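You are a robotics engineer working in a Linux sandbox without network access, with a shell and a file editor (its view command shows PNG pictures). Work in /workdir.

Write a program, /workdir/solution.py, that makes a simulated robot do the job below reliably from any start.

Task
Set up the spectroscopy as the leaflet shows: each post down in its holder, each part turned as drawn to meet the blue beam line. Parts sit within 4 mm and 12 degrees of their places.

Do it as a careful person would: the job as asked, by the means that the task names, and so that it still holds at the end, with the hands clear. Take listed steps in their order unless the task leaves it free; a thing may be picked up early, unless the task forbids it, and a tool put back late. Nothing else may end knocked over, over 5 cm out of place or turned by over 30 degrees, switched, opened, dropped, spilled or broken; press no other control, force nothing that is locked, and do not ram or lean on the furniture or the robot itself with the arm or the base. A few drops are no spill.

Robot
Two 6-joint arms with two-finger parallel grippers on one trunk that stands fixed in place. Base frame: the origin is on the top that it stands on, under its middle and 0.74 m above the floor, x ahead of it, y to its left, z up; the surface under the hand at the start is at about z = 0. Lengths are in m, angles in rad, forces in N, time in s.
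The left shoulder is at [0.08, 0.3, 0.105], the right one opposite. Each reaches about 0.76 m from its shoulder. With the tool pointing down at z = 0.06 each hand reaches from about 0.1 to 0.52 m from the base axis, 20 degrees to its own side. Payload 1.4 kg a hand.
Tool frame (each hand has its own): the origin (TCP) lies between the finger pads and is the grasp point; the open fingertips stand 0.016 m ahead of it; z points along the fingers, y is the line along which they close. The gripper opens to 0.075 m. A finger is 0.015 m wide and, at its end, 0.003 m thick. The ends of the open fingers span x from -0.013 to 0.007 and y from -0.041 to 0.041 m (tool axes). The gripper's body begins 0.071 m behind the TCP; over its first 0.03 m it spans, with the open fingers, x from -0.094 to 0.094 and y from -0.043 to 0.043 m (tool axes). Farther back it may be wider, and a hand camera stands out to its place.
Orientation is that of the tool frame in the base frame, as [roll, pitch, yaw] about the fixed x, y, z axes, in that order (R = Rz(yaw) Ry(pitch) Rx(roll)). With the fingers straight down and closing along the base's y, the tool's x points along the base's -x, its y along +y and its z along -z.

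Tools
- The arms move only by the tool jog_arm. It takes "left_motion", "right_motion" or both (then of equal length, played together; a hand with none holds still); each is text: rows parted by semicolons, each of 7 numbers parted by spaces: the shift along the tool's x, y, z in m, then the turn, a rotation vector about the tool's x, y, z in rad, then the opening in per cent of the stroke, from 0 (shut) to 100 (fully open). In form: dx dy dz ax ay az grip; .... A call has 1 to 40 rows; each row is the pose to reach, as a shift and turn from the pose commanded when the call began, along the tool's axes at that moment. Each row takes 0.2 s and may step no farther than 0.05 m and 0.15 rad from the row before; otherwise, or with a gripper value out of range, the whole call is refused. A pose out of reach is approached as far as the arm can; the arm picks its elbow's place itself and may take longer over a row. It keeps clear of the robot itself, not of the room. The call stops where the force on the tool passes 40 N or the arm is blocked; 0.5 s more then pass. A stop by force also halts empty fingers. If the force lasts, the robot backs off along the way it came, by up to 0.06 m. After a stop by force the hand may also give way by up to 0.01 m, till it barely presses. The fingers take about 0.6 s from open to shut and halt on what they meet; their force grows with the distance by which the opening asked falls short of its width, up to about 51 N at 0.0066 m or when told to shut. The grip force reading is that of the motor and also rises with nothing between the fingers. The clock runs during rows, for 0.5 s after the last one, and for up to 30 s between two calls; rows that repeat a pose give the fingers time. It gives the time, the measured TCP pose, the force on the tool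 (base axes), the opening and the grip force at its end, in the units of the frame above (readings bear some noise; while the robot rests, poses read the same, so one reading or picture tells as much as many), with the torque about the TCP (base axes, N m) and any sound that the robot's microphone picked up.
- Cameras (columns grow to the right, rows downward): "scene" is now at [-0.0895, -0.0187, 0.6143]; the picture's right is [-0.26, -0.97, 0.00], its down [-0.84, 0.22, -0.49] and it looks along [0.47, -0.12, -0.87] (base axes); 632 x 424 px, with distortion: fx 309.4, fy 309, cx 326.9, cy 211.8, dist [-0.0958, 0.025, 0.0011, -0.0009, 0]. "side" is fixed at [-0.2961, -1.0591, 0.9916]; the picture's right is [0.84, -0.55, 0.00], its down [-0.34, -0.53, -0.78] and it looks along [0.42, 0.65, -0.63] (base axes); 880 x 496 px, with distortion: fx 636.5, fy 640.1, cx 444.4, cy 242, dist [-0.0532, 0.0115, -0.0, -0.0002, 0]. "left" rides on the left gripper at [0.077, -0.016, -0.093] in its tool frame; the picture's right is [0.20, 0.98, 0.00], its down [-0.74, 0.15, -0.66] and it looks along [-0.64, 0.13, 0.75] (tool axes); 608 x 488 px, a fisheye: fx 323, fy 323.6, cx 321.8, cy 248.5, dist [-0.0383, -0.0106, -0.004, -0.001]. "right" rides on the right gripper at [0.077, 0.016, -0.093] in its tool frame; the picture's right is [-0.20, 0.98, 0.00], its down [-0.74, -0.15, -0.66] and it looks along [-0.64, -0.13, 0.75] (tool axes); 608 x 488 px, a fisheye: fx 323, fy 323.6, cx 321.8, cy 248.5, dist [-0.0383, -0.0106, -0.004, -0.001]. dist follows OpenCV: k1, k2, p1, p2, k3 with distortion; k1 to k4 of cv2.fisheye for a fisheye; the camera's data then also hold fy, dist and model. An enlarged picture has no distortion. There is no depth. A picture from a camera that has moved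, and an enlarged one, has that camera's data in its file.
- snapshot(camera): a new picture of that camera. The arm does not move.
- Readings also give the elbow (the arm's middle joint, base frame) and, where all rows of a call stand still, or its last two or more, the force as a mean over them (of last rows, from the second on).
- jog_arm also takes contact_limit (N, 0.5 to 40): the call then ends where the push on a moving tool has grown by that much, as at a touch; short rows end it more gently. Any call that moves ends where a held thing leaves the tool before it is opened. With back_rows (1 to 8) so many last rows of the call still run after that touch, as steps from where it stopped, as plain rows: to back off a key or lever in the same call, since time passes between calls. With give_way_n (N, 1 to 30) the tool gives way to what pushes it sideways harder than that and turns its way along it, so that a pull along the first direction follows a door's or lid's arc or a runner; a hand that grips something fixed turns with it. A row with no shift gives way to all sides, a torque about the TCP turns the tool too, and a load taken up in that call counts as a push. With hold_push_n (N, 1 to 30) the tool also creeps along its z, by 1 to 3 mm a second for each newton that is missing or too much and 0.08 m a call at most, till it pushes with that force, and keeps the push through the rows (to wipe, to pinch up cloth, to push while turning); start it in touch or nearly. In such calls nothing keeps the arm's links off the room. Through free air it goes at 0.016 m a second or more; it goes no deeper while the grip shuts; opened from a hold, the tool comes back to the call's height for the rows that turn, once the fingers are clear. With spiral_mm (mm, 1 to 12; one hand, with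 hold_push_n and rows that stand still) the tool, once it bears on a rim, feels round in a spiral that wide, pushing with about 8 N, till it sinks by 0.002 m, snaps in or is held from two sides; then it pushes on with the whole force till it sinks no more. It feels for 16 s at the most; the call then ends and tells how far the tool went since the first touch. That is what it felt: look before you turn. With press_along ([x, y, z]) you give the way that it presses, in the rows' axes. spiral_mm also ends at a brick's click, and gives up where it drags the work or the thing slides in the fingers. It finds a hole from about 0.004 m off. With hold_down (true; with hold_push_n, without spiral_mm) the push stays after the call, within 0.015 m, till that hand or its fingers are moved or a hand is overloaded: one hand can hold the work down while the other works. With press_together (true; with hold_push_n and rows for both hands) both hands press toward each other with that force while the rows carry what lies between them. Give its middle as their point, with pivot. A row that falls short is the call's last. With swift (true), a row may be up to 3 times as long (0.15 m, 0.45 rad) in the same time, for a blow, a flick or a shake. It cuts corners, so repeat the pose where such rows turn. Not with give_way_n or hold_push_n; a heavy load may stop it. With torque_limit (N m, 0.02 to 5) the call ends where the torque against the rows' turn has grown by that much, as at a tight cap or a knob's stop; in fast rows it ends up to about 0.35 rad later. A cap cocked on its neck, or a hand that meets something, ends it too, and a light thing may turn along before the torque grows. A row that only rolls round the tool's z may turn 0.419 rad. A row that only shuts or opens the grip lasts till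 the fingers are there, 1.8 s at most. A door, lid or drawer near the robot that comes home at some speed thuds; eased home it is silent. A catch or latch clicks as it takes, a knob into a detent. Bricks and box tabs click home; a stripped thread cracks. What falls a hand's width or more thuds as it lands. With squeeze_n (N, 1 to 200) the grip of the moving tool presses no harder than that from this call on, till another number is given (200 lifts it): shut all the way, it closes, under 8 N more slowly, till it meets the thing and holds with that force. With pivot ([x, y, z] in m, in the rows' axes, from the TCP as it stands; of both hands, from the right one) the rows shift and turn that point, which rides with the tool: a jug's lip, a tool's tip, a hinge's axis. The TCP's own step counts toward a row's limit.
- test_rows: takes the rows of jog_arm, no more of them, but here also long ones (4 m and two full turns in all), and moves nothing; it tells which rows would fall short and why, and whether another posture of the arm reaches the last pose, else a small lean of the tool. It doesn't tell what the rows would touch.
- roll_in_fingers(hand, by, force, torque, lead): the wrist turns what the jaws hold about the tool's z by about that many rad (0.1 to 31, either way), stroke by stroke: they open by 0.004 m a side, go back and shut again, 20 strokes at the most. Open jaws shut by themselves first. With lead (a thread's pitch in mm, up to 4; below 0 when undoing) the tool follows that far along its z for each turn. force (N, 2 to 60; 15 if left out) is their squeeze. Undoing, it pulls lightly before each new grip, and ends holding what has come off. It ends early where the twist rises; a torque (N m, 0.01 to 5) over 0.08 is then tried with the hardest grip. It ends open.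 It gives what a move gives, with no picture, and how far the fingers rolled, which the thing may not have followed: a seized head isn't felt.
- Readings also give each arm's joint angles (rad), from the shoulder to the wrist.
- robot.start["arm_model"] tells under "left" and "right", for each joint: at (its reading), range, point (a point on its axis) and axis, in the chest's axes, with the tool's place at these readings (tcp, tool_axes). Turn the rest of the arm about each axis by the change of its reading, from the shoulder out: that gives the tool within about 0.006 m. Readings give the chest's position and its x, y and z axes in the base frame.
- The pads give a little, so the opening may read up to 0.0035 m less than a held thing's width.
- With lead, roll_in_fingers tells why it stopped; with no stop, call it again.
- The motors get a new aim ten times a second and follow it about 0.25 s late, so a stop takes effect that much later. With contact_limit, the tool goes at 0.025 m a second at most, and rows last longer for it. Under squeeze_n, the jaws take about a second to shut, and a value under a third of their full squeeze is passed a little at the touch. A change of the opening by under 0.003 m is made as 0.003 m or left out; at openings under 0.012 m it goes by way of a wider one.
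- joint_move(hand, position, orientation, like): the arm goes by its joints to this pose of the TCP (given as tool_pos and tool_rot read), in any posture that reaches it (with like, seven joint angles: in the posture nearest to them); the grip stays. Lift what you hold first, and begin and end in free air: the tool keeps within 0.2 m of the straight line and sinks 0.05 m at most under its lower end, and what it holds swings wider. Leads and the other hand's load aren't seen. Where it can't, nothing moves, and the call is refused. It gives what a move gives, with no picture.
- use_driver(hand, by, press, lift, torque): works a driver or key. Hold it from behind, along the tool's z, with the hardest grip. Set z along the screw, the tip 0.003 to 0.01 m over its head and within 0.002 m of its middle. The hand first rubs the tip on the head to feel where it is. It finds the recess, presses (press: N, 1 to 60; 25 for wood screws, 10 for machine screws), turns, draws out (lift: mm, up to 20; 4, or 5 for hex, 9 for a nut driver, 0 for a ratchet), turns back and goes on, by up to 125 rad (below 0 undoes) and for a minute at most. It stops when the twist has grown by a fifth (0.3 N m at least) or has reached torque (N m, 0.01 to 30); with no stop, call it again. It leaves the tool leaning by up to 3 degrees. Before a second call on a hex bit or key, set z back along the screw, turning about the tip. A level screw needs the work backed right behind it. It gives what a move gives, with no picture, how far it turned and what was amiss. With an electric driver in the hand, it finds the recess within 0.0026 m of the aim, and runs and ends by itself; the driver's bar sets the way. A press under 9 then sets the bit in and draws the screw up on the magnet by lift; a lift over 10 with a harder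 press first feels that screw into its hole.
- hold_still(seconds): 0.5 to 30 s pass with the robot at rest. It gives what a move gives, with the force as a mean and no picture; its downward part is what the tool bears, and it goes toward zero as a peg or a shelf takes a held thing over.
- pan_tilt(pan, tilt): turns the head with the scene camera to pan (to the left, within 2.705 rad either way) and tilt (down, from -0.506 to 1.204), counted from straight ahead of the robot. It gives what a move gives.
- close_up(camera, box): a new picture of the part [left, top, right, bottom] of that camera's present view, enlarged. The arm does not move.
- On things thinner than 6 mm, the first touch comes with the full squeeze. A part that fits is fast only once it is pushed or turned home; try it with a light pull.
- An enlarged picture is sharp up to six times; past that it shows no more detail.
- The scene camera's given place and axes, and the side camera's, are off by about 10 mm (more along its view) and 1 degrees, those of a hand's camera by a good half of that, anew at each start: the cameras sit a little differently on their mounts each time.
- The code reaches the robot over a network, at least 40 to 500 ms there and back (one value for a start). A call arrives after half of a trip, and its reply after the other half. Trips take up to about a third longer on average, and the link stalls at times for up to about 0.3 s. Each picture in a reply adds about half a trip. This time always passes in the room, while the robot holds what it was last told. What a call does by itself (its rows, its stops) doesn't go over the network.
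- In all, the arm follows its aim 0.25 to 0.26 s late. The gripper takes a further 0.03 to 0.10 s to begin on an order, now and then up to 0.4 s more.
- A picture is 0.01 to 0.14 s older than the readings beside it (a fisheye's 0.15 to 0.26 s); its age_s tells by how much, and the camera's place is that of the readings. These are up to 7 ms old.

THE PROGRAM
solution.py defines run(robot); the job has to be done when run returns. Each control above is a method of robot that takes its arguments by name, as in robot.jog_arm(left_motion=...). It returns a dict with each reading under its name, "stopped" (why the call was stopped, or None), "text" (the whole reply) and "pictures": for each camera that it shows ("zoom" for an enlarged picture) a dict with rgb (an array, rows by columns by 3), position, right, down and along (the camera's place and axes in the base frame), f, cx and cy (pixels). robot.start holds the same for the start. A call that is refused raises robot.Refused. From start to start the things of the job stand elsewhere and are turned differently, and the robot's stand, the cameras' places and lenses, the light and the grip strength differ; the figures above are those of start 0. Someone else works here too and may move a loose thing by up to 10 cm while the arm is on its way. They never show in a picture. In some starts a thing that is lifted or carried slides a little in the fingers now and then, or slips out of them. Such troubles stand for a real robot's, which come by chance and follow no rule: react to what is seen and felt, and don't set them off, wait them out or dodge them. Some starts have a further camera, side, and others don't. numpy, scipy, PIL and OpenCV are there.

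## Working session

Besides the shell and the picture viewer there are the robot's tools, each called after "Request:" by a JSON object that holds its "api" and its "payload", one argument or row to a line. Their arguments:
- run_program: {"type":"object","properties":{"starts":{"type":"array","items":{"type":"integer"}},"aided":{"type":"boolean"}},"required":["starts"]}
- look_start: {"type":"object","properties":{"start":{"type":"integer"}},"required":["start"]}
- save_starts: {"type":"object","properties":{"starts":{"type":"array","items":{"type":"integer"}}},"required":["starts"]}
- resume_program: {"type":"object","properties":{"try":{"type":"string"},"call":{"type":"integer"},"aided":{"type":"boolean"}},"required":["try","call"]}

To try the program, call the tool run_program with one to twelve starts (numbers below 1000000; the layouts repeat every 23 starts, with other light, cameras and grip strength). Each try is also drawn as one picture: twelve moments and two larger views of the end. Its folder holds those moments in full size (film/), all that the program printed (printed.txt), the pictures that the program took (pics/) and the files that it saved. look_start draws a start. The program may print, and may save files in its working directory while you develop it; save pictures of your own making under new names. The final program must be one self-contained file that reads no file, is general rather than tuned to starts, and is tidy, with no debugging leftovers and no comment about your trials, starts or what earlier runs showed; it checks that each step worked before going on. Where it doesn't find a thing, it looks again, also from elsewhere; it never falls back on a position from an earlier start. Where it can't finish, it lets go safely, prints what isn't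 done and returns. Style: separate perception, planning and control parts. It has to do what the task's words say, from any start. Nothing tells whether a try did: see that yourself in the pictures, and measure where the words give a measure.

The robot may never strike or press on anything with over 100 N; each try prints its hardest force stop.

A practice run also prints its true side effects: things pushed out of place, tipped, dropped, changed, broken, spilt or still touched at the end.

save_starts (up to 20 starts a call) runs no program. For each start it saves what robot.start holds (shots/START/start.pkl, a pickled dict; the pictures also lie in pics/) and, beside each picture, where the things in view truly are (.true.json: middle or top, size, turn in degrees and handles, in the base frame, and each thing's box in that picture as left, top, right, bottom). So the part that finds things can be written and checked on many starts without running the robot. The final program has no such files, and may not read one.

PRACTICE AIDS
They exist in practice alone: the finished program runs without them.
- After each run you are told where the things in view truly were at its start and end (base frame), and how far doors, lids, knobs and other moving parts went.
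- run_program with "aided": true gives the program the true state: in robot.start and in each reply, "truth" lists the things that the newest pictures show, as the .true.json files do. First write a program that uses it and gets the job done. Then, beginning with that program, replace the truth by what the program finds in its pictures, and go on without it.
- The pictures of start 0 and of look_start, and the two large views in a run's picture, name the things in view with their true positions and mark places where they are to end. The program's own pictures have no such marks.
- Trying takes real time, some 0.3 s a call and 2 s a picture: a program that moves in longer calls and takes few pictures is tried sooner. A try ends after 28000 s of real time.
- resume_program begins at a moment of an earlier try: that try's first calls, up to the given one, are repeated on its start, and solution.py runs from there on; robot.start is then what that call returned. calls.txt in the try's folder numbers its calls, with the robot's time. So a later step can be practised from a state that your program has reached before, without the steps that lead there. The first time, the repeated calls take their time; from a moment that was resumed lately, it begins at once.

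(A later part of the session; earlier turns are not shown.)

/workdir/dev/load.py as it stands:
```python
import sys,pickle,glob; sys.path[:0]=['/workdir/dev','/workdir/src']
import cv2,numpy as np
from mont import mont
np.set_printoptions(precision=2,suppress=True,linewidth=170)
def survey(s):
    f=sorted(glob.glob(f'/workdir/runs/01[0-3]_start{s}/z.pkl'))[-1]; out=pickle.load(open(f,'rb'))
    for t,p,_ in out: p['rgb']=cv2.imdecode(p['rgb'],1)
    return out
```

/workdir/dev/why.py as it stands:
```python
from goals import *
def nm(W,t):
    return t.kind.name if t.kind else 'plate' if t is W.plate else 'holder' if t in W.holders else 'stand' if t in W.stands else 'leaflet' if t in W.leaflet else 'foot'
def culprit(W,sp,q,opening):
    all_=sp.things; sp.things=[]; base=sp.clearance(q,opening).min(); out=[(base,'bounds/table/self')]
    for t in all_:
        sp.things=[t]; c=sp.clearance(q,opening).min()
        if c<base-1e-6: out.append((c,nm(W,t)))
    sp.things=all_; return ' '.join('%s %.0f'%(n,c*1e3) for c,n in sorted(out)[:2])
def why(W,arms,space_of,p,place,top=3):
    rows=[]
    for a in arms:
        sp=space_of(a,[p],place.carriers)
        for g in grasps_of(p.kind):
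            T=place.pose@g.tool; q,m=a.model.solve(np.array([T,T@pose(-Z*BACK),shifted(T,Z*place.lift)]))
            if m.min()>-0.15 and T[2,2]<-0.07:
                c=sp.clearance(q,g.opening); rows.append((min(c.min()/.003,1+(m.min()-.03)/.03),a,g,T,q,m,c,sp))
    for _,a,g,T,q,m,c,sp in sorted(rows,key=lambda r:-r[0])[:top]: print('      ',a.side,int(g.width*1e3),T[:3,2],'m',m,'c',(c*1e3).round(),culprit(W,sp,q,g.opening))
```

```bash
cd /workdir; cat src/space.py src/plan.py src/goals.py dev/tracer.py
```

```text
from arm import *
#--
# ======================================================================
# Planning, part 1: free space and paths
# ======================================================================

PARK = np.array([0, -0.8, 1.25, 1.1, 1.57, -1.3])
ROOMY = 25 * MM


class Space:
    """What one arm has to keep clear of."""

    def __init__(self, world, arm, other_balls, ignored=(), carriers=(), floor=None):
        self.arm, self.carriers, self.floor = arm, carriers, floor
        self.things = world.things(but=[*ignored, arm.held])
        self.own_foot = min(world.feet, key=lambda foot: np.linalg.norm(foot.pose[:3, 3] - arm.chain.base))
        self.others = np.r_[POLE_BALLS, other_balls]
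        places = np.array([thing.centre for thing in world.parts + world.stands] + [(0.52, 0, 0)])
        self.low = np.array([-0.45, min(-0.52, places[:, 1].min() - 0.19)])
        self.high = np.array([max(0.66, places[:, 0].max() + 0.07), max(0.52, places[:, 1].max() + 0.19)])

    def room(self, balls, own_foot=True):
        """Clearance, up to ROOMY, of each set of balls (sets, balls, 4). Gaps to what bears a part count more."""
        centres, radii = balls[..., :3].reshape(-1, 3), balls[..., 3].ravel()
        room = np.minimum(centres[:, :2] - self.low, self.high - centres[:, :2]).min(1) + ROOMY / 2
        room = np.minimum(np.minimum(room - radii, 2.5 * (centres[:, 2] - radii)), ROOMY)
        squares, low, high = (centres ** 2).sum(1), centres.min(0) - radii.max(), centres.max(0) + radii.max()
        for thing in self.things:
            centre, reach = thing.centre, thing.shape.radius + ROOMY
            if np.all((centre + reach > low) & (centre - reach < high)) and (own_foot or thing is not self.own_foot):
                near = np.flatnonzero(squares - 2 * centres @ centre + centre @ centre < (reach + radii) ** 2)
                gaps = thing.shape.distances(apply(inverse(thing.pose), centres[near])) - radii[near]
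                room[near] = np.minimum(room[near], gaps * (4 if thing in self.carriers else 1))
        room, large = room.reshape(balls.shape[:2]).min(1), balls[:, balls[0, :, 3] > 10 * MM]
        return np.minimum(room, ball_gaps(large, self.others))

    def clearance(self, q, opening, load=None):
        """Clearance of the arm at the joint angles (n, 6), with a load given as points in the tool frame."""
        balls = hand_balls(opening, self.arm.model.camera)
        if load is not None:
            balls = np.r_[balls, np.c_[load, np.full(len(load), 1.5 * MM)]]
        hand = moved_balls(self.arm.correction @ self.arm.model.tool(q), balls)
        links = arm_balls(self.arm.chain, q)
        above = (hand[..., 2] - hand[..., 3]).min(1) - (self.floor or -1)
        folded = ball_gaps(hand[:, balls[:, 3] > 10 * MM], links[:, :6]) + 10 * MM
        return np.min([self.room(hand), self.room(links, own_foot=False), above, folded], axis=0)

    def raised(self, q, height):
        """Joint angles with the arm swung up at the shoulder."""
        reach = np.linalg.norm((self.arm.chain.forward(q)[:3, 3] - self.arm.chain.base)[:2])
        return q - np.eye(6)[1] * height / max(reach, 0.25)

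    def hoisted(self, q, height):
        """Joint angles with the wrist higher, the hand leaning no more than it has to."""
        chain = self.arm.chain
        return np.clip(chain.solve(shifted(chain.forward(q), Z * height))[0], chain.limits[:, 0] + 0.06,
                       chain.limits[:, 1] - 0.06)

    def route(self, goal):
        """Corners of a free path from where the arm is to the given joint angles."""
        arm, random = self.arm, np.random.default_rng(0)
        start, limits = arm.aim, arm.chain.limits
        load = None if arm.held is None else apply(arm.hold, arm.held.shape.hull_points)
        opening = max(arm.opening, arm.width)
        ends = self.clearance(np.array([start, goal]), opening, load)
        choices = [[]] + [[lift(start, a), lift(goal, b)] for lift in (self.raised, self.hoisted) for a, b in
                          ((0, 0.05), (0.05, 0), (0.05, 0.05), (0.04, 0.12), (0.12, 0.04), (0.12, 0.12), (0.2, 0.2))]
        choices.sort(key=lambda vias: np.abs(np.diff([start, *vias, goal], axis=0)).max(1).sum())
        for k in range(120):
            middle = ((start + goal) / 2 if k % 2 else PARK) + random.normal(size=6) * 0.35
            lifts = [random.choice([self.raised, self.hoisted])(q, random.uniform(0.02, 0.2)) for q in (start, goal)]
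            choices.append([lifts[0], np.clip(middle, limits[:, 0] + 0.1, limits[:, 1] - 0.1), lifts[1]])
        best, best_lack = None, np.inf
        for number, vias in enumerate(choices):
            corners = np.array([start, *vias, goal])
            path = np.concatenate([np.linspace(a, b, int(np.abs(b - a).max() / 0.04) + 4)
                                   for a, b in zip(corners, corners[1:])])
            tools = arm.model.tool(path)
            if arm.model.solve(tools)[1].min() < min(0.04, *arm.model.solve(tools[[0, -1]])[1]) - 0.005:
                continue
            away = [np.linalg.norm(tools[:, :3, 3] - end[:3, 3], axis=1) for end in tools[[0, -1]]]
            wanted = np.min([end - MM + 0.15 * far for end, far in zip(ends, away)] + [away[0] * 0 + 18 * MM], axis=0)
            lack = (wanted - self.clearance(path, opening, load)).max()
            if lack < best_lack:
                best, best_lack = corners[1:], lack
            if best_lack <= (0 if number < 15 else 4 * MM):
                break
        if best_lack > 10 * MM:
            raise Trouble("no free path")
        return best

    def viewpoints(self, target, distances, count, random, blockers=()):
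        """Joint angles, far apart, from which the hand's camera sees a point of the table."""
        arm, size = self.arm, 6000
        chain, offset = arm.chain, target - arm.chain.base
        q = random.uniform((-0.8, -0.7, 0.5, 1.9, 0.95, -1.9), (0.8, 1.1, 2.4, 3.4, 2.2, 1.9), (size, 6))
        q[:, 0] += chain.sense * np.arctan2(offset[1], max(offset[0], 0.1))
        q[:, 3] -= q[:, 1] + q[:, 2]
        cameras = arm.model.tool(q) @ arm.model.camera
        sight = target - cameras[:, :3, 3]
        distance, local = np.linalg.norm(sight, axis=1), (unit(sight)[:, None] @ cameras[:, :3, :3])[:, 0]
        cost = (np.linalg.norm(local - (0, -0.2, 0.98), axis=1) * 2 + unit(sight)[:, 2]
                + 8 * np.abs(distance - np.clip(distance, *distances)))
        cost[np.minimum(q - chain.limits[:, 0], chain.limits[:, 1] - q).min(1) < 0.1] = np.inf
        order = np.argsort(cost)[:600]
        order = order[self.clearance(q[order], STROKE) > 20 * MM][:60]
        chosen = list(order[:1])
        while 0 < len(chosen) < min(count, len(order)):
            apart = np.linalg.norm((q[order, None] - q[chosen]) * (2, 1.5, 1.5, 1.5, 1.5, 0.5), axis=2).min(1)
            chosen.append(order[np.argmax(apart - cost[order])])
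        return list(q[chosen])


def ball_gaps(balls, others):
    """Least gap between each set of balls (sets, n, 4) and other balls, one set of them or one for each."""
    if not balls.shape[1]:
        return np.full(len(balls), ROOMY)
    apart = balls[:, :, None, :3] - others[..., None, :, :3]
    return (np.linalg.norm(apart, axis=-1) - balls[:, :, None, 3] - others[..., None, :, 3]).min((1, 2))
from space import *
#--
# ======================================================================
# Planning, part 2: grasps, and the transfers that take a part to its place
# ======================================================================

BACK = 38 * MM
GAP = 16 * MM
TRANSFER_COST = 3.0


class Grasp:
    """A pose of the tool in a part's frame."""

    def __init__(self, tool, width, cost):
        self.tool, self.width, self.cost = tool, width, cost
        self.opening = min(width + GAP, STROKE)


@lru_cache(maxsize=None)
def grasps_of(kind):
    """Every way, in steps of 15 degrees, to bring the fingers to one of a kind's grips."""
    grasps, camera = [], pose((0.077, 0, -0.094))
    for point, axis, width, cost in kind.grips:
        balls = np.concatenate([hand_balls(width + 3 * MM, camera)] + [
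            hand_balls(width + GAP / 2, camera) - (0, 0, back, 0) for back in (6 * MM, 14 * MM, 25 * MM, BACK)])
        first = unit(np.cross(axis, X if abs(axis[0]) < 0.9 else Y))
        for closing in (axis, -axis):
            for angle in np.arange(24) * np.pi / 12:
                along = turn(axis * angle) @ first
                axes = np.c_[np.cross(closing, along), closing, along]
                tool = pose(point - axes @ PAD, axes)
                gaps = kind.shape.distances(apply(tool, balls[:, :3])) - 1.2 * balls[:, 3]
                if gaps.min() > 1.0 * MM and (along[2] < 0.3 or not kind.has_post or not kind.stands):
                    grasps.append(Grasp(tool, width, cost))
    return grasps


class Place:
    """A pose in which a part may be left: in a holder (by number), on a carrier, or loose."""

    def __init__(self, where, cost=0.0, holder=None, carriers=(), final=False):
        self.pose, self.cost, self.holder, self.carriers, self.final = where, cost, holder, carriers, final
        self.lift = 41 * MM if holder is not None else 30 * MM
        self.q = self.seated = self.lifted = None


class Transfer:
    def __init__(self, arm, grasp, source, target, cost, swing=None):
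        self.arm, self.grasp, self.source, self.target, self.cost, self.swing = arm, grasp, source, target, cost, swing


def holder_of(world, part):
    """Number of the holder that a part's post is in, or None."""
    local = inverse(world.board) @ part.pose
    distances = np.linalg.norm(HOLDERS - local[:2, 3], axis=1)
    inside = part.kind.has_post and distances.min() < 5 * MM and local[2, 2] > 0.98 and local[2, 3] < HOLDER_TOP - 5 * MM
    return int(distances.argmin()) if inside else None


def in_holder(world, number, yaw):
    return world.board @ pose((*HOLDERS[number], HOLDER_FLOOR), turn(Z * yaw))


class Planner:
    """Finds the cheapest chain of transfers that brings one part to one of its goals."""

    def __init__(self, world, arms, space_of, part, shunned):
        self.world, self.arms, self.space_of, self.part = world, arms, space_of, part
        self.holder = next((arm for arm in arms if arm.held is part), None)
        self.grasps = grasps_of(part.kind) + ([Grasp(inverse(self.holder.hold), self.holder.grasp.width, 0.0)]
                                              if self.holder else [])
        self.own_costs = np.array([[grasp.cost + shunned.get((arm, grasp), 0) for grasp in self.grasps] for arm in arms])

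    def rate(self, place):
        """Fills in what each grasp costs each arm at a place: to hold the part there, and to lift it too."""
        tools = place.pose @ np.array([grasp.tool for grasp in self.grasps])
        openings = np.array([grasp.opening for grasp in self.grasps])
        lean = np.arccos(np.clip(-tools[:, 2, 2], -1, 1))
        place.q, place.seated, place.lifted = np.zeros((2, len(tools), 6)), *np.full((2, 2, len(tools)), np.inf)
        for side, arm in enumerate(self.arms):
            space = self.space_of(arm, [self.part], place.carriers)
            q, margins = arm.model.solve(np.array([tools, tools @ pose(-Z * BACK), pose(Z * place.lift) @ tools]))
            margins = np.where(np.abs(q - q[0]).max(2) < 0.8, margins, -1)
            room, place.q[side] = np.full((3, len(tools)), -1.0), q[0]
            for opening in np.unique(openings):
                numbers = np.flatnonzero((openings == opening) & (margins[:2].min(0) > 0.03) & (lean < 1.5))
                for k in range(3):
                    if len(numbers):
                        room[k, numbers] = space.clearance(q[k, numbers], opening)
                        numbers = numbers[room[k, numbers] > 3 * MM]
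            for costs, count in ((place.seated, 2), (place.lifted, 3)):
                gap, margin = room[:count].min(0), margins[:count].min(0)
                cost = (lean / 0.9) ** 2 + 5 * ramp(gap, 15 * MM, 3 * MM) ** 2 + 1.5 * ramp(margin, 0.15, 0.03)
                costs[side] = np.where((gap > 3 * MM) & (margin > 0.03), cost + self.own_costs[side] / 2, np.inf)

    def is_free(self, where, margin, carriers=()):
        points = apply(where, self.part.shape.hull_points)
        return all(thing.shape.distances(apply(inverse(thing.pose), points)).min() > margin
                   for thing in self.world.things(but=[self.part, self.world.plate, *carriers])
                   if np.linalg.norm(thing.centre - points[0]) < thing.shape.radius + 0.15)

    def holder_places(self, number, yaws, cost):
        poses = [in_holder(self.world, number, yaw) for yaw in yaws]
        return [Place(where, cost, number) for where in poses if self.is_free(where, 3 * MM, [self.world.holders[number]])]

    def table_places(self):
        """Places on free spots of the table, among the things that are known to stand on it."""
        shape, kind, things = self.part.shape, self.part.kind, self.world.things(but=[self.part])
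        hull = ConvexHull(np.array([thing.centre[:2] for thing in things + [self.part]] + self.world.trodden)).equations
        spots = grid_over(((0.15, 0.55), (-0.6, 0.6)), 0.02)
        spots = spots[(spots[:, :2] @ hull[:, :2].T + hull[:, 2]).max(1) < 0]
        room = np.min([thing.shape.distances(apply(inverse(thing.pose), spots + Z * z)) for thing in things
                       for z in (0.02, 0.07)], axis=0)
        room = np.minimum(room - (0.02 if kind.has_post and kind.stands else shape.radius), 0.05)
        rest, chosen = kind.usual_rests[0], []
        for wish in (self.part.centre, (0.3, 0, 0), (0.35, 0.2, 0), (0.35, -0.2, 0)):
            spot = spots[np.argmax(room - 0.15 * np.linalg.norm(spots - wish, axis=1))]
            if all(np.linalg.norm(spot - other) > 0.06 for other in chosen):
                chosen.append(spot)
        poses = [pose(spot - spin @ rest @ shape.middle * (1, 1, 0) - Z * lowest(shape, pose(rotation=rest)), spin @ rest)
                 for spot in chosen for spin in spins(8)]
        return [Place(where, 9.0 if kind.has_post and kind.stands else 1.5) for where in poses
                if self.is_free(where, 12 * MM)]

    def transfers(self, source, places):
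        """The best transfer from a place to each of the others."""
        found = []
        for target in places:
            costs = source.lifted + target.lifted + 0.15 * np.abs(source.q - target.q).max(2)
            found.append((target, costs, None))
        ring = [place for place in places if source.holder is not None and place.holder == source.holder]
        for sign in SIGNS if source.seated is not source.lifted else ():
            swings = [(sign * (heading(place.pose) - heading(source.pose)) + 0.01) % (2 * np.pi) - 0.01 for place in ring]
            last, last_swing, worst = source, 0.0, source.seated
            for swing, target in sorted(zip(swings, ring), key=lambda pair: pair[0]):
                if swing - last_swing > 0.6:
                    break
                worst = np.where(np.abs(target.q - last.q).max(2) < 1.0, np.maximum(worst, target.seated), np.inf)
                found.append((target, source.seated + worst + 0.2 * swing - 1.0, sign * swing))
                last, last_swing = target, swing
        for target, costs, swing in found:
            side, number = np.unravel_index(np.argmin(costs), costs.shape)
            if target is not source and np.isfinite(costs[side, number]):
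                yield Transfer(self.arms[side], self.grasps[number], source, target,
                               TRANSFER_COST + costs[side, number] + target.cost, swing)

    def cheapest(self, start, places):
        for place in places:
            if place.q is None:
                self.rate(place)
        chains, done = {start: (0.0, [])}, set()
        while len(done) < len(chains):
            place = min((p for p in chains if p not in done), key=lambda p: chains[p][0])
            cost, chain = chains[place]
            if place.final:
                return cost, chain
            done.add(place)
            for transfer in self.transfers(place, places):
                if cost + transfer.cost < chains.get(transfer.target, (np.inf,))[0]:
                    chains[transfer.target] = (cost + transfer.cost, chain + [transfer])
        return np.inf, []

    def start(self, carriers):
        start = Place(self.part.pose, holder=None if self.holder else holder_of(self.world, self.part), carriers=carriers)
        self.rate(start)
        if self.holder:
            start.seated = start.lifted = np.full_like(start.lifted, np.inf)
            start.lifted[self.arms.index(self.holder), -1] = 0
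        return start

    def plan(self, goals, carriers=(), effort=2):
        """Cost and transfers to one of the goals, by way of other places only where that pays."""
        start, own = self.start(carriers), goals[0].holder
        places = list(goals)
        result = self.cheapest(start, places)
        if own is not None and (result[0] > TRANSFER_COST + 5 or start.holder == own):
            yaws = heading(inverse(self.world.board) @ goals[0].pose) + np.arange(12) * np.pi / 6
            places += self.holder_places(own, [yaw for k, yaw in enumerate(yaws) if k % (12 // self.part.kind.fold)], 0.0)
            result = self.cheapest(start, places)
        if result[0] > 2 * TRANSFER_COST + 7 and effort > 1:
            taken = [own] + [holder_of(self.world, part) for part in self.world.parts]
            for number in range(len(HOLDERS)) if self.part.kind.has_post else ():
                if number not in taken:
                    places += self.holder_places(number, np.arange(6) * np.pi / 3, 1.0)
            result = self.cheapest(start, places + self.table_places())
        return result
from plan import *
#--
def goals_of(world, step, placed):
    """The places that meet a step of the leaflet, given the parts that earlier steps placed."""
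    _, name, seat, degrees = step
    kind = KINDS[name]
    if kind.has_post:
        number = int(np.argmin(np.linalg.norm(HOLDERS - np.array(seat) * MM, axis=1)))
        return [Place(in_holder(world, number, np.radians(degrees)) @ twin, holder=number, final=True)
                for twin in kind.symmetries]
    carrier = placed[seat[0]]
    period = 2 * np.pi / carrier.kind.fold
    drawn = heading(world.board) + np.radians(degrees) - heading(carrier.pose)
    where = carrier.pose @ pose(Z * seat[1] * MM, turn(Z * period * round(drawn / period)))
    carriers = [carrier] + ([placed["cell"]] if name == "jacket" else [])
    return [Place(where @ twin, carriers=carriers, final=True) for twin in kind.symmetries]
"""dev logging behind the trace() hook; the log goes to log.txt in the run's folder"""
import time,pickle
from job import *
np.set_printoptions(precision=1,suppress=True,linewidth=200)
T0=time.time(); F=open('log.txt','w'); N=[0]; CLOCK=[0]; MOVES=[]
def log(*a): print('[%4.0f %4.0f]'%(time.time()-T0,CLOCK[0]),*a,file=F,flush=True)
def e6(e): return '%s %s'%(e[:3]*1e3,np.degrees(e[3:]))
def shot(view,things,tag,extra=None):
    N[0]+=1; name='v%03d_%s'%(N[0],tag.replace(' ',''))
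    p=view.__dict__; pickle.dump(({k:(cv2.imencode('.png',p[k])[1] if k=='rgb' else p[k]) for k in('rgb','size','focal','centre','lens','dist','stated','pose')},[(k,w) for k,w in things],extra),open(name+'.pkl','wb')); return name
def dump_world(s,name):
    W=s.world; pickle.dump(dict(board=W.board,stands=[(STANDS.index(t.shape),t.pose) for t in W.stands],leaflet=[t.pose for t in W.leaflet],parts=[(p.kind.name,p.pose) for p in W.parts],models=[(a.model.errors,a.model.camera) for a in s.arms]),open(name,'wb'))
def hook(tag,*a):
    if tag=='move':
        arm,start,s0,path,pressing,r=a; CLOCK[0]=r.get('time',0); want=arm.chain.forward(path[-1]); e=pose_error(arm.chain.forward(arm.q),want,np.zeros(3))
        MOVES.append((arm.side,start,s0,np.array(path),pressing,arm.q.copy(),arm.held is not None,arm.force,arm.width,arm.trail.copy()))
        bad=r['stopped'] or 'out of reach' in r['text']
        log('   mv',arm.side[0],len(path),'d %.1f'%(gap(arm.chain.forward(start),want)[0]*1e3),'err',e6(e),'F',arm.force,'w %.1f'%(arm.width*1e3),'P' if pressing else '',('!! %s | %s'%(r['stopped'],[l for l in r['text'].split('\n') if 'reach' in l or 'stop' in l.lower()])) if bad else '',[l for l in r['text'].split('\n') if 'sound' in l.lower() or 'heard' in l] or '')
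    elif tag=='cand': log('  cand',a[0],a[1],'%.2f %.2f'%a[2:4],a[4].centre*1e3)
    elif tag=='calshot': log('  calshot %.2f'%a[0],a[1] is not None)
    elif tag=='calibrated':
        m=a[0].model; log('calibrated',a[0].side,m.errors*1e3,(m.camera-m.stated_camera)[:3,3]*1e3)
        for q,s,c,p in m.sightings: log('    res',e6(pose_error(m.tool(q,s)@m.camera,c,p)))
    elif tag=='world':
        s=a[0]; dump_world(s,'world%d.pkl'%N[0]); log('world',len(s.world.stands),len(s.world.leaflet),[(k.name,c) for k,c in missing_kinds(s.world)])
        for p in s.world.parts: log('    ',p.kind.name,p.centre*1e3,p.pose[2,:3],round(np.degrees(heading(p.pose))))
    elif tag=='dots': arm,cam,point=a; log('  dots',e6(pose_error(cam,arm.tool@arm.model.camera,apply(inverse(cam),point))))
    elif tag=='update':
        v,p,g,sc,ins=a; log('  update',p.kind.name,'%.2f sight %.2f'%(sc,ins),e6(pose_error(g.pose,p.pose,p.shape.middle)),'at',g.centre*1e3,shot(v,[(p.kind.name,g.pose)],p.kind.name))
    elif tag=='closed': arm,p,g,t=a; log(' closed',p.kind.name,'width %.1f of %.1f'%(arm.width*1e3,g.width*1e3),e6(pose_error(arm.tool,t,PAD)))
    elif tag=='inhand':
        arm,v,w,f,sc=a; log('  inhand %.2f %.2f'%(f,sc),e6(pose_error(inverse(arm.tool)@w,arm.hold,arm.held.shape.middle)),shot(v,[(arm.held.kind.name,w)],'held',(arm.tool,arm.width,arm.hold)))
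    elif tag=='down': log(' down to %.1f'%(a[1]*1e3),e6(a[2]),'F',a[0].force)
    elif tag=='plan':
        from t6 import describe
        log('PLAN',a[0][0],'%.1f'%a[1][0],', '.join(map(describe,a[1][1])))
    else: log(tag,*a)
HOOK[0]=hook
def finish(): pickle.dump(MOVES,open('moves.pkl','wb'))
```

```bash
cd /workdir; cat src/scout.py src/hands.py src/job.py
```

```text
from goals import *
#--
# ======================================================================
# Control: moving about, and looking
# ======================================================================

HEAD_SWEEP = ((0.0, 0.0), (0.5, 0.32), (0.9, 0.64), (-0.5, -0.32), (-0.9, -0.64))
ABOVE_ALL = 0.135
SEEN = 0.22


class Scout:
    """Takes the arms and the head round to build up and correct the picture of the table."""

    def __init__(self, robot):
        self.robot, self.head_error = robot, np.eye(4)
        self.arms = [Arm(robot, side) for side in ("left", "right")]
        self.world = World([arm.chain.base for arm in self.arms])
        self.random = np.random.default_rng(1)

    def other(self, arm):
        return self.arms[self.arms[0] is arm]

    def space(self, arm, ignored=(), carriers=(), floor=None):
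        parked = self.other(arm)
        return Space(self.world, arm, parked.balls(PARK), ignored, carriers, floor)

    def go(self, arm, q, carriers=(), floor=None):
        """Takes an arm to the joint angles by a free path, with the other arm out of the way."""
        if q is not PARK:
            self.park(self.other(arm))
        for _ in range(3):
            if arm.travel(self.space(arm, carriers=carriers, floor=floor).route(q)):
                arm.correction = np.eye(4)
                return
            arm.check_hold()
        raise Trouble("the arm was stopped on its way")

    def park(self, arm):
        if np.abs(arm.q - PARK).max() > 0.15:
            self.go(arm, PARK)

    def head_picture(self, points=None):
        """The scene camera's whole view, or the part of it that shows the points, enlarged."""
        if points is None:
            view = self.head_view = View(self.robot.snapshot(camera="scene")["pictures"]["scene"])
        else:
            pixels, size = self.head_view.project(points), np.array(self.head_view.size)
            half = size * np.clip((np.ptp(pixels, axis=0) / size).max(), 1 / 6, 0.99) / 2
            middle = np.clip((pixels.min(0) + pixels.max(0)) / 2, half, size - half)
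            box = [int(value) for value in np.r_[middle - half, middle + half]]
            view = View(self.robot.close_up(camera="scene", box=box)["pictures"]["zoom"])
        view.pose = view.stated @ self.head_error
        return view

    def head_standpoint(self, area=TABLE_AREA):
        """Whole and enlarged views of an area from the head, with the robot's own parts that block them."""
        for arm in self.arms:
            self.park(arm)
        views, corners = [], np.array([(a * 0.13, b * 0.19, z) for a in SIGNS for b in SIGNS for z in (0, 0.1)])
        for pan, y in HEAD_SWEEP:
            if area[1][0] - 0.16 < y < area[1][1] + 0.16:
                self.robot.pan_tilt(pan=pan, tilt=1.0)
                views.append(self.head_picture())
                views += [self.head_picture(corners + (x, y, 0)) for x in (0.12, 0.34, 0.56)
                          if area[0][0] - 0.12 < x < area[0][1] + 0.12]
        return views, [np.concatenate([POLE_BALLS[:9]] + [arm.balls() for arm in self.arms])]

    def hand_standpoint(self, arm, view):
        return [view], arm.fingers() + [np.r_[POLE_BALLS, self.other(arm).balls(), arm_balls(arm.chain, arm.q)[:12]]]

    def find_board(self, views, blockers, area=((0.1, 0.52), (-0.48, 0.48))):
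        score, board = find_fixture(views, BOARD, "black", spins(60), area, 9 * MM, blockers, 0.02)
        if score < 0.25:
            raise Trouble("the breadboard was not found")
        return board

    def survey(self):
        """Finds the board, calibrates the cameras and the arms on it, and finds everything else."""
        for arm in self.arms:
            for corners in ([arm.q - np.eye(6)[1] * 0.5, PARK], [PARK], [PARK]):
                if arm.travel(corners):
                    break
        head = views, blockers = self.head_standpoint()
        calibration = calibrate_head(views, self.find_board(views[::4], blockers))
        if calibration is None:
            raise Trouble("the breadboard's dots were not found")
        self.head_error, board = calibration
        self.world.put_board(board)
        find_fixtures(self.world, views, blockers[0])
        find_missing(self.world, [head], [head], 0)
        standpoints = [head]
        for arm in sorted(self.arms, key=lambda arm: -np.linalg.norm(arm.chain.base - board[:3, 3])):
            standpoints += self.calibrate(arm)
        self.search(standpoints)
        self.world.trodden = [part.centre[:2] for part in self.world.parts]

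    def calibrate(self, arm):
        """Looks at the board from several postures to learn the errors of an arm and its camera."""
        world, shots = self.world, []
        for _ in range(3):
            postures = self.space(arm, floor=ABOVE_ALL).viewpoints(world.board[:3, 3], (0.22, 0.32), 6, self.random)
            while postures:
                self.go(arm, postures.pop(np.argmin(np.abs(np.array(postures) - arm.q).max(1))), floor=ABOVE_ALL)
                arm.follow([arm.aim])
                shots.append((arm.look(), arm.q, arm.slip))
            arm.model.camera = camera_from_fingers([shot[0] for shot in shots], arm.width, arm.model.stated_camera)
            arm.model.sightings = []
            for view, q, slip in shots:
                view.pose = arm.model.tool(q, slip) @ arm.model.camera
                turns = [world.board[:3, :3] @ turn(Z * angle) for angle in np.arange(-0.15, 0.16, 0.05)]
                score, seen = find_fixture([view], BOARD, "black", turns, area_round(world.board[:3, 3], 0.055),
                                           8 * MM, arm.fingers(q), 0.06)
                fit = fit_dots(view, seen) if score > 0.15 else None
                trace('calshot', score, fit)
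                if fit:
                    arm.model.learn(q, slip, world.board @ inverse(fit[0]), apply(world.board, fit[1]))
            if len(arm.model.sightings) >= 4:
                break
        else:
            raise Trouble(f"the {arm.side} arm could not be calibrated")
        trace('calibrated', arm)
        for view, q, slip in shots:
            view.pose = arm.model.tool(q, slip) @ arm.model.camera
        return [([view], arm.fingers(q) + [np.r_[POLE_BALLS, self.other(arm).balls(PARK)]]) for view, q, _ in shots]

    def search(self, standpoints, near=None):
        """Looks for the missing parts, from more and more places and in more and more ways."""
        world = self.world
        spots = [(arm, arm.chain.base + (x, out * np.sign(arm.chain.base[1]), 0.03))
                 for arm in sorted(self.arms, key=lambda arm: -np.abs(arm.q - PARK).max())
                 for x, out in ((0.12, 0.0), (0.1, 0.2), (0.45, 0.15), (0.48, -0.15))]
        if near is not None:
            spots = [(min(self.arms, key=lambda arm: np.linalg.norm(arm.chain.base - near)), near)] + spots
        for thoroughness in (0, 1):
            find_missing(world, standpoints[:1], standpoints, thoroughness)
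        for arm, spot in spots:
            if not missing_kinds(world):
                break
            for q in self.space(arm, floor=ABOVE_ALL).viewpoints(spot, (0.2, 0.3), 2, self.random):
                self.go(arm, q, floor=ABOVE_ALL)
                standpoints.append(self.hand_standpoint(arm, arm.look()))
            for thoroughness in (0, 1):
                find_missing(world, standpoints[-2:], standpoints, thoroughness, area_round(spot, 0.2))
        find_missing(world, standpoints[:1] + standpoints[:0:-2], standpoints, 2)
        trace('world', self, standpoints)

    def look(self, arm, point, learning=False):
        """A picture from the hand. Dots of the board near the point correct the hand's pose."""
        view, board = arm.look(), self.world.board
        if np.linalg.norm((point - board[:3, 3])[:2]) < 0.2:
            fit = fit_dots(view, board, 6 * MM, 5, (3 * MM, 0.004))
            if fit:
                camera = board @ inverse(fit[0])
                if learning:
                    arm.model.learn(arm.q, arm.slip, camera, apply(board, fit[1]))
                trace('dots', arm, camera, point)
                arm.correction = camera @ inverse(arm.model.tool(arm.q, arm.slip) @ arm.model.camera)
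                view.pose = camera
            view.on_board = bool(fit)
        return view

    def update(self, arm, view, part, shift):
        """Fits a part anew in a picture from the hand; failing that, seeks it nearby. Gives its score."""
        world = self.world
        blockers = self.hand_standpoint(arm, view)[1] + ([arm.held] if arm.held else [])
        score, in_sight, again = refit(view, part, world.things(but=[part, arm.held]) + blockers, shift)
        if score < 0.4:
            world.parts.remove(part)
            for thoroughness in (0, 1):
                finds = search_parts(world, [view], part.kind, 1, blockers, area_round(part.centre, 0.12), thoroughness)
                if finds and finds[0][0] > max(1.2 * score, 0.3):
                    score, again = finds[0]
                if score > 0.3:
                    break
            world.parts.append(part)
        trace('update', view, part, again, score, in_sight)
        if score > SEEN:
            part.pose, part.information = again.pose, again.information
        return score
from scout import *
#--
# ======================================================================
# Control: picking up and putting down
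# ======================================================================

BORE = HOLDER_TOP - HOLDER_FLOOR
ENGAGING = {"cube": 5 * MM, "cell": 10 * MM, "jacket": 11 * MM}


class Hands:
    def __init__(self, scout):
        self.scout, self.world = scout, scout.world

    def pick(self, arm, part, grasp, place):
        """Closes the fingers on a part, steering by the hand's camera."""
        scout, planned = self.scout, part.pose
        above = arm.model.solve(part.pose @ grasp.tool @ pose(-Z * BACK))[0]
        space = scout.space(arm)
        lookouts = np.array([lift(above, height) for height in (0.04, 0.02) for lift in (space.hoisted, space.raised)]
                            + [above])
        arm.opening = grasp.opening
        room = np.minimum(space.clearance(lookouts, grasp.opening), 18 * MM)
        scout.go(arm, lookouts[np.argmax(room)])
        for shift, back in ((4 * MM, BACK), (1.5 * MM, 0.0)):
            arm.follow([arm.aim])
            if scout.update(arm, scout.look(arm, part.centre), part, shift) < SEEN:
                raise Lost(f"the {part.kind.name} is not where it was")
            distance, angle = gap(nearest_twin(part, planned) @ grasp.tool, planned @ grasp.tool)
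            if distance > 15 * MM or angle > 0.2:
                raise Trouble(f"the {part.kind.name} lies differently than planned for")
            part.pose = nearest_twin(part, planned)
            target = part.pose @ grasp.tool
            if back:
                q = arm.solve(np.array([target, target @ pose(-Z * back)]))[0]
                if scout.space(arm, [part], place.carriers).clearance(q, grasp.opening).min() < 1 * MM:
                    raise Trouble(f"no room for the fingers at the {part.kind.name}")
                arm.straight(target @ pose(-Z * back), 0.5)
        for back in (20 * MM, 0.0):
            if not arm.straight(target @ pose(-Z * back)):
                raise Trouble("the hand met something")
            arm.settle(target @ pose(-Z * back), PAD, 1.0 * MM, 2)
        before = inverse(arm.tool) @ part.pose
        arm.grip(0.0, squeeze_n=part.kind.squeeze)
        arm.wait_for_fingers()
        trace('closed', arm, part, grasp, target)
        if not -5.5 * MM < arm.width - grasp.width < 5.5 * MM:
            self.let_go(arm, grasp)
            raise Trouble(f"the fingers did not close on the {part.kind.name} as they should")
        arm.held, arm.grasp, arm.hold, arm.hold_width = part, grasp, squared(before, grasp), arm.width
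        arm.hold_information = belief(arm.hold, np.array([1.2, 0.5, 1.2]) * MM, (0.012, 0.015, 0.012))[1]

    def lift(self, arm, place):
        if not arm.straight(shifted(arm.tool, Z * place.lift)):
            arm.check_hold()
            raise Trouble("the part did not come up")
        arm.check_hold()

    def check_in_hand(self, arm, view):
        """Measures how the part sits in the fingers, in which it may have slid."""
        part, tool = arm.held, arm.tool
        blockers = self.world.things(but=[part]) + arm.fingers()
        frame, expected = np.kron(np.eye(2), tool[:3, :3]), tool @ arm.hold
        steady = (expected, frame @ arm.hold_information @ frame.T)
        where = fit_pose(view, part.shape, expected, [steady], blockers, 3 * MM)[0]
        score = first = likeness(view, part.shape, where, blockers)[0]
        sliding = belief(expected, np.array([8, 1, 8]) * MM, (0.03, 0.3, 0.03), tool[:3, :3])
        starts = [expected]
        if score < 0.45:
            starts += [shifted(turned_about(expected, apply(tool, PAD), turn(tool[:3, 1] * angle)), -Z * drop)
                       for angle in (-0.4, -0.2, 0, 0.2, 0.4) for drop in (0, 8 * MM)]
        for start in starts:
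            slid = fit_pose(view, part.shape, start, [sliding], blockers, 6 * MM)[0]
            slid_score = 0.9 * likeness(view, part.shape, slid, blockers)[0]
            if slid_score > score:
                score, where = slid_score, slid
        trace('inhand', arm, view, where, first, score)
        if score > 0.15:
            arm.hold = inverse(tool) @ where
        part.pose = tool @ arm.hold
        return score

    def watch(self, arm, place, learning=False):
        """Looks at the held part and at where it goes. Gives the pose that it should end in."""
        arm.check_hold()
        view = self.scout.look(arm, place.pose[:3, 3], learning)
        self.check_in_hand(arm, view)
        if place.carriers and place.final:
            carrier = place.carriers[0]
            on_carrier = inverse(carrier.pose) @ place.pose
            blockers = self.world.things(but=[carrier]) + arm.fingers()
            score, in_sight, again = refit(view, carrier, blockers, 0.7 * MM)
            trace('update', view, carrier, again, score, in_sight)
            if score > SEEN:
                carrier.pose = again.pose
                place.pose = carrier.pose @ on_carrier
        return place.pose

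    def put(self, arm, place):
        """Takes the held part to a place, lowers it into it and lets go."""
        part, scout = arm.held, self.scout
        engaging = BORE if place.holder is not None else ENGAGING[part.kind.name] if place.final else 0.0
        foot = np.zeros(3) if place.holder is not None else part.shape.middle

        def tool_at(height):
            return shifted(place.pose, Z * height) @ inverse(arm.hold)

        q, margin = arm.model.solve(tool_at(place.lift))
        if margin < 0:
            raise Trouble("the place is out of reach with the part as it is held")
        scout.go(arm, q, place.carriers)
        arm.follow([arm.aim])
        self.watch(arm, place, learning=True)
        for _ in range(3):
            arm.straight(tool_at(engaging + 5 * MM))
            arm.settle(tool_at(engaging + 4 * MM), apply(arm.hold, foot))
            self.watch(arm, place)
            error = pose_error(part.pose, shifted(place.pose, Z * (engaging + 4 * MM)), foot)
            if np.linalg.norm(error[:2]) < 2.0 * MM and np.linalg.norm(error[3:]) < 0.03:
                break
        arm.settle(tool_at(engaging + 1.5 * MM), apply(arm.hold, foot), 0.4 * MM)
        for height in [engaging - 12 * MM] * (engaging > 20 * MM) + [-2.5 * MM]:
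            arm.straight(tool_at(height), 0.2, pressing=True)
            error = pose_error(arm.tool @ arm.hold, place.pose, foot)
            trace('down', arm, height, error)
            if error[2] > max(height, 0) + 6 * MM and error[2] > engaging - 8 * MM:
                arm.straight(tool_at(place.lift))
                raise Trouble(f"the {part.kind.name} did not go in")
        part.pose, part.information = place.pose, belief(place.pose, np.array([0.7, 0.7, 2]) * MM, (0.015, 0.015, 0.05))[1]
        self.let_go(arm, arm.grasp)

    def swing(self, arm, place, angle):
        """Turns the held part where it stands in its holder, and lets go."""
        part, axis = arm.held, place.pose[:3, 3]
        angle += wrap(heading(place.pose) - heading(arm.tool @ arm.hold) - angle)
        turns = np.linspace(0, angle, int(abs(angle) / 0.15) + 2)[1:]
        if not arm.along([turned_about(arm.tool, axis, turn(Z * a)) for a in turns], 0.6, pressing=True):
            arm.check_hold()
        part.pose = turned_about(arm.tool @ arm.hold, axis, turn(Z * 0))
        part.information = belief(part.pose, 1.5 * MM, (0.015, 0.015, 0.05))[1]
        self.let_go(arm, arm.grasp)

    def let_go(self, arm, grasp):
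        arm.held = None
        arm.grip(grasp.opening - 4 * MM)
        arm.wait_for_fingers()
        arm.straight(arm.tool @ pose(-Z * BACK))

    def carry_out(self, part, transfer):
        arm = transfer.arm
        if arm.held is None:
            self.pick(arm, part, transfer.grasp, transfer.source)
            if transfer.swing is None:
                self.lift(arm, transfer.source)
                self.check_in_hand(arm, self.scout.look(arm, part.centre))
        if transfer.swing is None:
            self.put(arm, transfer.target)
        else:
            self.swing(arm, transfer.target, transfer.swing)
        arm.follow([arm.aim])
        if self.scout.update(arm, self.scout.look(arm, part.centre), part, 1.5 * MM) < SEEN:
            raise Lost(f"the {part.kind.name} is not where it was put")


def nearest_twin(part, wanted):
    """Among the poses that look the same as a part's, the one nearest to a wanted pose."""
    where = min((part.pose @ twin for twin in part.kind.symmetries), key=lambda p: gap(p, wanted)[1])
    if part.kind.name == "cell":
        roll = turn_vector(inverse(where) @ wanted)[0]
        where = where @ turned_about(np.eye(4), part.shape.middle, turn(X * roll))
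    return where


def squared(hold, grasp):
    """A part's pose in the tool frame, once the closing fingers have centred and aligned it."""
    pad = apply(hold @ grasp.tool, PAD)
    hold = turned_about(hold, pad, turn_between((hold @ grasp.tool)[:3, 1], Y))
    return shifted(hold, -Y * pad[1])
from hands import *
#--
# ======================================================================
# The job
# ======================================================================

def misfit(part, goals):
    """How far a part is from the nearest goal, as a share of what is accepted."""
    shares = []
    for goal in goals:
        error = pose_error(nearest_twin(part, goal.pose), goal.pose, part.shape.middle)
        shares.append(np.max(np.r_[np.linalg.norm(error[:2]), abs(error[2]), np.linalg.norm(error[3:5]), abs(error[5])]
                             / (2.8 * MM, 2.5 * MM, 0.09, 0.09)))
    return min(shares)


class Job:
    def __init__(self, robot):
        self.scout = Scout(robot)
        self.world, self.arms, self.hands = self.scout.world, self.scout.arms, Hands(self.scout)
        self.placed, self.shunned = {}, {}

    def plan(self, step):
        """The part to take for a step, and its next transfer."""
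        held = [arm.held for arm in self.arms if arm.held]
        parts = held or [part for part in self.world.parts if part.kind.name == step[1] and part not in self.placed.values()]
        best = (np.inf, [], None)
        for effort in (1, 2):
            for part in parts:
                planner = Planner(self.world, self.arms, self.scout.space, part, self.shunned)
                cost, chain = planner.plan(goals_of(self.world, step, self.placed), self.world.under(part), effort)
                best = min(best, (cost, chain, part), key=lambda plan: plan[0])
            if best[0] < 13:
                break
        trace('plan', step, best)
        return best[2], best[1]

    def do_step(self, step):
        for _ in range(10):
            for part in self.world.parts:
                if part.kind.name == step[1] and all(arm.held is not part for arm in self.arms) \
                        and misfit(part, goals_of(self.world, step, self.placed)) < 1:
                    self.placed[step[0]] = part
                    return True
            part, chain = self.plan(step)
            if not chain:
                return False
            try:
                self.hands.carry_out(part, chain[0])
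            except Lost as trouble:
                print(trouble)
                self.world.parts.remove(part)
                self.scout.search([self.scout.head_standpoint()], part.centre)
            except Trouble as trouble:
                print(trouble)
                key = chain[0].arm, chain[0].grasp
                self.shunned[key] = self.shunned.get(key, 0) + 1.5
        return False


def run(robot):
    job = Job(robot)
    job.scout.survey()
    for step in STEPS:
        if isinstance(step[2][0], str) and step[2][0] not in job.placed or step[0]=='jacket' and 'cell' not in job.placed: continue
        print(step[0], job.do_step(step))
    for arm in job.arms:
        job.scout.park(arm)
```

View /workdir/start0/pics/000_scene.png

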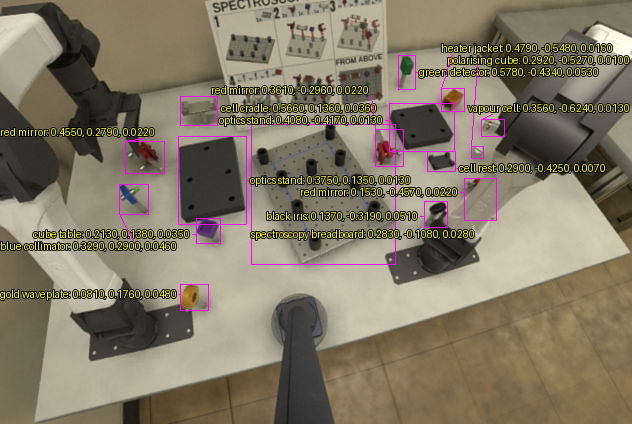

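```bash
cd /workdir; cat runs/012_start3/log.txt | cut -c1-220 | tail -30; cat dev/t6.py; ls pics | head -50; cat dev/truth.py; cat shots/3/pics/000_scene.true.json | head -c 2500
```

```text
[   3    5]    mv l 23 d 462.6 err [-3.9 -1.   2.7] [-0.1 -0.8 -0.1] F [ 0.1 -1.7  1.4] w 74.9   
[   6   11]    mv r 23 d 455.6 err [-3.4 -4.7 -1.4] [-0.1  0.2 -1.5] F [ 0.4 -2.1  1.1] w 74.9   
[  28   11]   cand mirror 0 0.56 0.00 [ 529.6 -435.8   22.2]
[  28   11]   cand mirror 0 0.52 0.00 [ 507.8 -336.7   22.6]
[  28   11]   cand mirror 0 0.51 0.00 [379.6 363.9  22.5]
[  28   11]   cand cube table 0 0.59 0.00 [295.5 380.3  34.9]
[  29   11]   cand detector 0 0.63 0.00 [ 289.  -222.3   52.3]
[  30   11]   cand waveplate 0 0.51 0.00 [478.  106.7  47.4]
[  30   11]   cand waveplate 0 0.29 0.00 [ 577.6 -677.1   48.2]
[  30   11]   cand collimator 0 0.53 0.00 [175.8 218.9  45.6]
[  31   11]   cand cell 0 0.54 0.00 [ 198.6 -370.6   12.1]
[  31   11]   cand cell 0 0.21 0.00 [ 702.9 -758.6   12.2]
[  31   11]   cand cell 0 0.08 0.00 [ 110.5 -752.7   12.6]
[  32   11]   cand jacket 0 0.67 0.00 [ 400.5 -222.9   15.5]
[  32   11]   cand jacket 0 0.21 0.00 [  67.9 -720.7   16.1]
[  32   11]   cand jacket 0 0.14 0.00 [ 658.5 -742.1   17.3]
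[  34   11]   cand cradle 0 0.57 0.00 [174.3 367.4  35.9]
[  34   11]   cand cradle 0 0.24 0.00 [564.9   6.3  36.2]
[  34   11]   cand cradle 0 0.19 0.00 [ 541.9 -214.6   35.5]
[  35   11]   cand iris 0 0.64 0.00 [ 477.9 -117.6   50.1]
[  35   11]   cand iris 0 0.28 0.00 [  69.4 -620.1   50.6]
[  35   11]   cand iris 0 0.27 0.00 [ 633.9 -678.    50.3]
[  36   11]   cand cube 0 0.54 0.00 [ 438.4 -460.3   10. ]
[  44   45]    mv l 25 d 545.2 err [-43.2 384.8 318.9] [-52.4 -46.9  54.1] F [ 0.5 -0.1 -3.9] w 74.9  !! None | ["left hand out of reach, approached as far as the arm can: row 8 (row 8: the arm can't take that pose from 
[  47   50]    mv l 18 d 501.6 err [-1.2 -1.2  2.2] [-0.4  0.1  0.3] F [-1.   1.2 -0.3] w 74.9   
[  47   51]    mv l 1 d 0.0 err [ 0.1 -0.1  0.3] [-0.1 -0.   0. ] F [-0.6  2.6 -1.7] w 74.9   
"""offline planner test on the true layouts"""
from load import *
from goals import *
from truth import truth
from why import why
import time,os
class R: pass
def layout(s,rng):
    st=pickle.load(open(f'/workdir/shots/{s}/start.pkl','rb')); r=R(); r.start=st; arms=[Arm(r,h) for h in('left','right')]
    for a in arms: a.q=a.aim=PARK.copy()
    W=World([a.chain.base for a in arms]); T=truth(s); v=View(st['pictures']['scene'])
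    for o in T:
        c=np.array(o['centre']); Rz=turn(Z*np.radians(o['yaw'])); n=o['name']
        if 'board' in n: W.put_board(pose(c*(1,1,0),Rz))
        elif 'stand' in n or 'rest' in n: W.stands.append(Thing(STANDS[2 if 'rest' in n else 0 if o['size'][1]>.15 else 1],pose(c*(1,1,0),Rz)))
        elif 'leaflet' not in n:
            k=KINDS['cube table' if 'table' in n else n.split()[-1]]
            if k.name=='mirror' and o['tilt']>20: Rz=turn(Z*rng.uniform(0,7))@k.usual_rests[0]
            W.parts.append(Thing(k.shape,pose(c-Rz@k.shape.middle,Rz),k))
    y={13:-.2,9:-.43,17:-.33,18:.28,12:.0}.get(s)
    if y is None: y=find_fixture([v],LEAFLET,None,[turn(Z*a) for a in np.arange(-.3,.31,.05)],((0.47,0.7),(-0.55,0.55)),9*MM,[],0.02)[1][1,3]
    W.leaflet=[Thing(LEAFLET,pose((0.47 if s==19 else .515,y,0)))]
    W.trodden=[p.centre[:2] for p in W.parts]
    return arms,W
def describe(t):
    T=t.target; return '%s%s w%d lean %d/%d %s'%(t.arm.side[0].upper(),'~' if t.swing is not None else '',t.grasp.width*1e3,*(np.degrees(np.arccos(-(p.pose@t.grasp.tool)[2,2])) for p in(t.source,T)),'goal' if T.final else 'H%d'%T.holder if T.holder is not None else 'table')
if __name__=='__main__':
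    rng=np.random.default_rng(int(os.environ.get('SEED',0)))
    for s in [int(a) for a in sys.argv[1:]] or range(23):
        arms,W=layout(s,rng); placed={}; t0=time.time(); n=0; out=[]
        def space_of(arm,ignored=(),carriers=()): return Space(W,arm,[a for a in arms if a is not arm][0].balls(),ignored,carriers)
        for step in STEPS:
            best=(np.inf,[],None)
            for effort in (1,2):
                for p in W.parts:
                    if p.kind.name==step[1] and p not in placed.values():
                        c,ch=Planner(W,arms,space_of,p,{}).plan(goals_of(W,step,placed),effort=effort)
                        if c<best[0] or best[2] is None: best=(c,ch,p)
                if best[0]<13: break
            c,ch,p=best; n+=len(ch)
            if not ch:
                print('  ',s,step[0],p.centre); why(W,arms,space_of,p,Place(p.pose,carriers=[x for x in W.stands if x.shape is STANDS[2]]),2)
                P=Planner(W,arms,space_of,p,{})
                if np.isfinite(P.start(()).lifted).any():
                    for g in goals_of(W,step,placed): print('     goal'); why(W,arms,space_of,p,g,1)
            elif c>float(os.environ.get('SHOW',99)): out.append('   %s %.1f: %s'%(step[0],c,', '.join(map(describe,ch))))
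            p.pose=ch[-1].target.pose if ch else goals_of(W,step,placed)[0].pose; placed[step[0]]=p
        print(s,'transfers',n,'%.0fs'%(time.time()-t0)); out and print('\n'.join(out),flush=True)
a.png
f.png
import json,glob
def truth(s):
    out=[]
    for c in ['scene','side','left','right']:
        try: t=json.load(open(f'/workdir/shots/{s}/pics/000_{c}.true.json'))['things']
        except: continue
        for o in t:
            if not any(o['name']==p['name'] and o['centre']==p['centre'] for p in out): out.append(o)
    return out
{"time_s": 0.0, "things": [{"name": "spectroscopy breadboard", "centre": [0.258, -0.031, 0.028], "size": [0.3, 0.225, 0.056], "yaw": -6.0, "tilt": 0, "foot_top_z": [0.0, 0.056], "box": [303, 159, 420, 291]}, {"name": "cell cradle", "centre": [0.172, 0.367, 0.036], "size": [0.086, 0.036, 0.071], "yaw": -36.0, "tilt": 0, "foot_top_z": [0.0, 0.071], "box": [204, 196, 214, 212]}, {"name": "red mirror", "centre": [0.379, 0.365, 0.022], "size": [0.044, 0.052, 0.097], "yaw": 34.0, "tilt": 90, "foot_top_z": [0.0, 0.044], "box": [214, 149, 250, 173]}, {"name": "cube table", "centre": [0.293, 0.381, 0.035], "size": [0.032, 0.032, 0.07], "yaw": -61.0, "tilt": 0, "foot_top_z": [0.0, 0.07], "box": [201, 164, 220, 187]}, {"name": "red mirror", "centre": [0.53, -0.429, 0.022], "size": [0.044, 0.052, 0.097], "yaw": 168.0, "tilt": 90, "foot_top_z": [0.0, 0.044], "box": [498, 142, 528, 172]}, {"name": "green detector", "centre": [0.29, -0.22, 0.053], "size": [0.036, 0.027, 0.105], "yaw": 104.0, "tilt": 0, "foot_top_z": [0.0, 0.105], "box": [440, 199, 465, 226]}, {"name": "blue collimator", "centre": [0.174, 0.22, 0.046], "size": [0.034, 0.04, 0.092], "yaw": -40.0, "tilt": 0, "foot_top_z": [0.0, 0.092], "box": [245, 212, 264, 237]}, {"name": "gold waveplate",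 "centre": [0.476, 0.109, 0.048], "size": [0.042, 0.015, 0.096], "yaw": -93.0, "tilt": 0, "foot_top_z": [0.0, 0.096], "box": [320, 123, 336, 151]}, {"name": "black iris", "centre": [0.478, -0.114, 0.051], "size": [0.034, 0.013, 0.101], "yaw": -149.0, "tilt": 0, "foot_top_z": [0.0, 0.101], "box": [401, 134, 416, 162]}, {"name": "red mirror", "centre": [0.512, -0.332, 0.022], "size": [0.044, 0.052, 0.097], "yaw": 58.0, "tilt": 90, "foot_top_z": [0.0, 0.044], "box": [465, 146, 502, 169]}, {"name": "polarising cube", "centre": [0.44, -0.455, 0.01], "size": [0.02, 0.02, 0.02], "yaw": -107.0, "tilt": 0, "foot_top_z": [0.0, 0.02], "box": [520, 182, 532, 194]}, {"name": "vapour cell", "centre": [0.201, -0.367, 0.013], "size": [0.075, 0.025, 0.025], "yaw": 31.0, "tilt": 0, "foot_top_z": [0.0, 0.025], "box": [492, 247, 511, 268]}, {"name": "heater jacket", "centre": [0.401, -0.219, 0.016], "size": [0.053, 0.035, 0.031], "yaw": -3.0, "tilt": 0, "foot_top_z": [0.0, 0.031], "box": [434, 172, 452, 196]}, {"name": "optics stand", "centre": [0.408, -0.317, 0.013], "size": [0.132, 0.12, 0.026], "yaw": -90.0, "tilt": 0, "foot_top_z": [0.0, 0.026], "box": [451, 165, 508, 214]}, {"name": "optics stand", "centre": [0.375, 0.235, 0.013], "siz
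```

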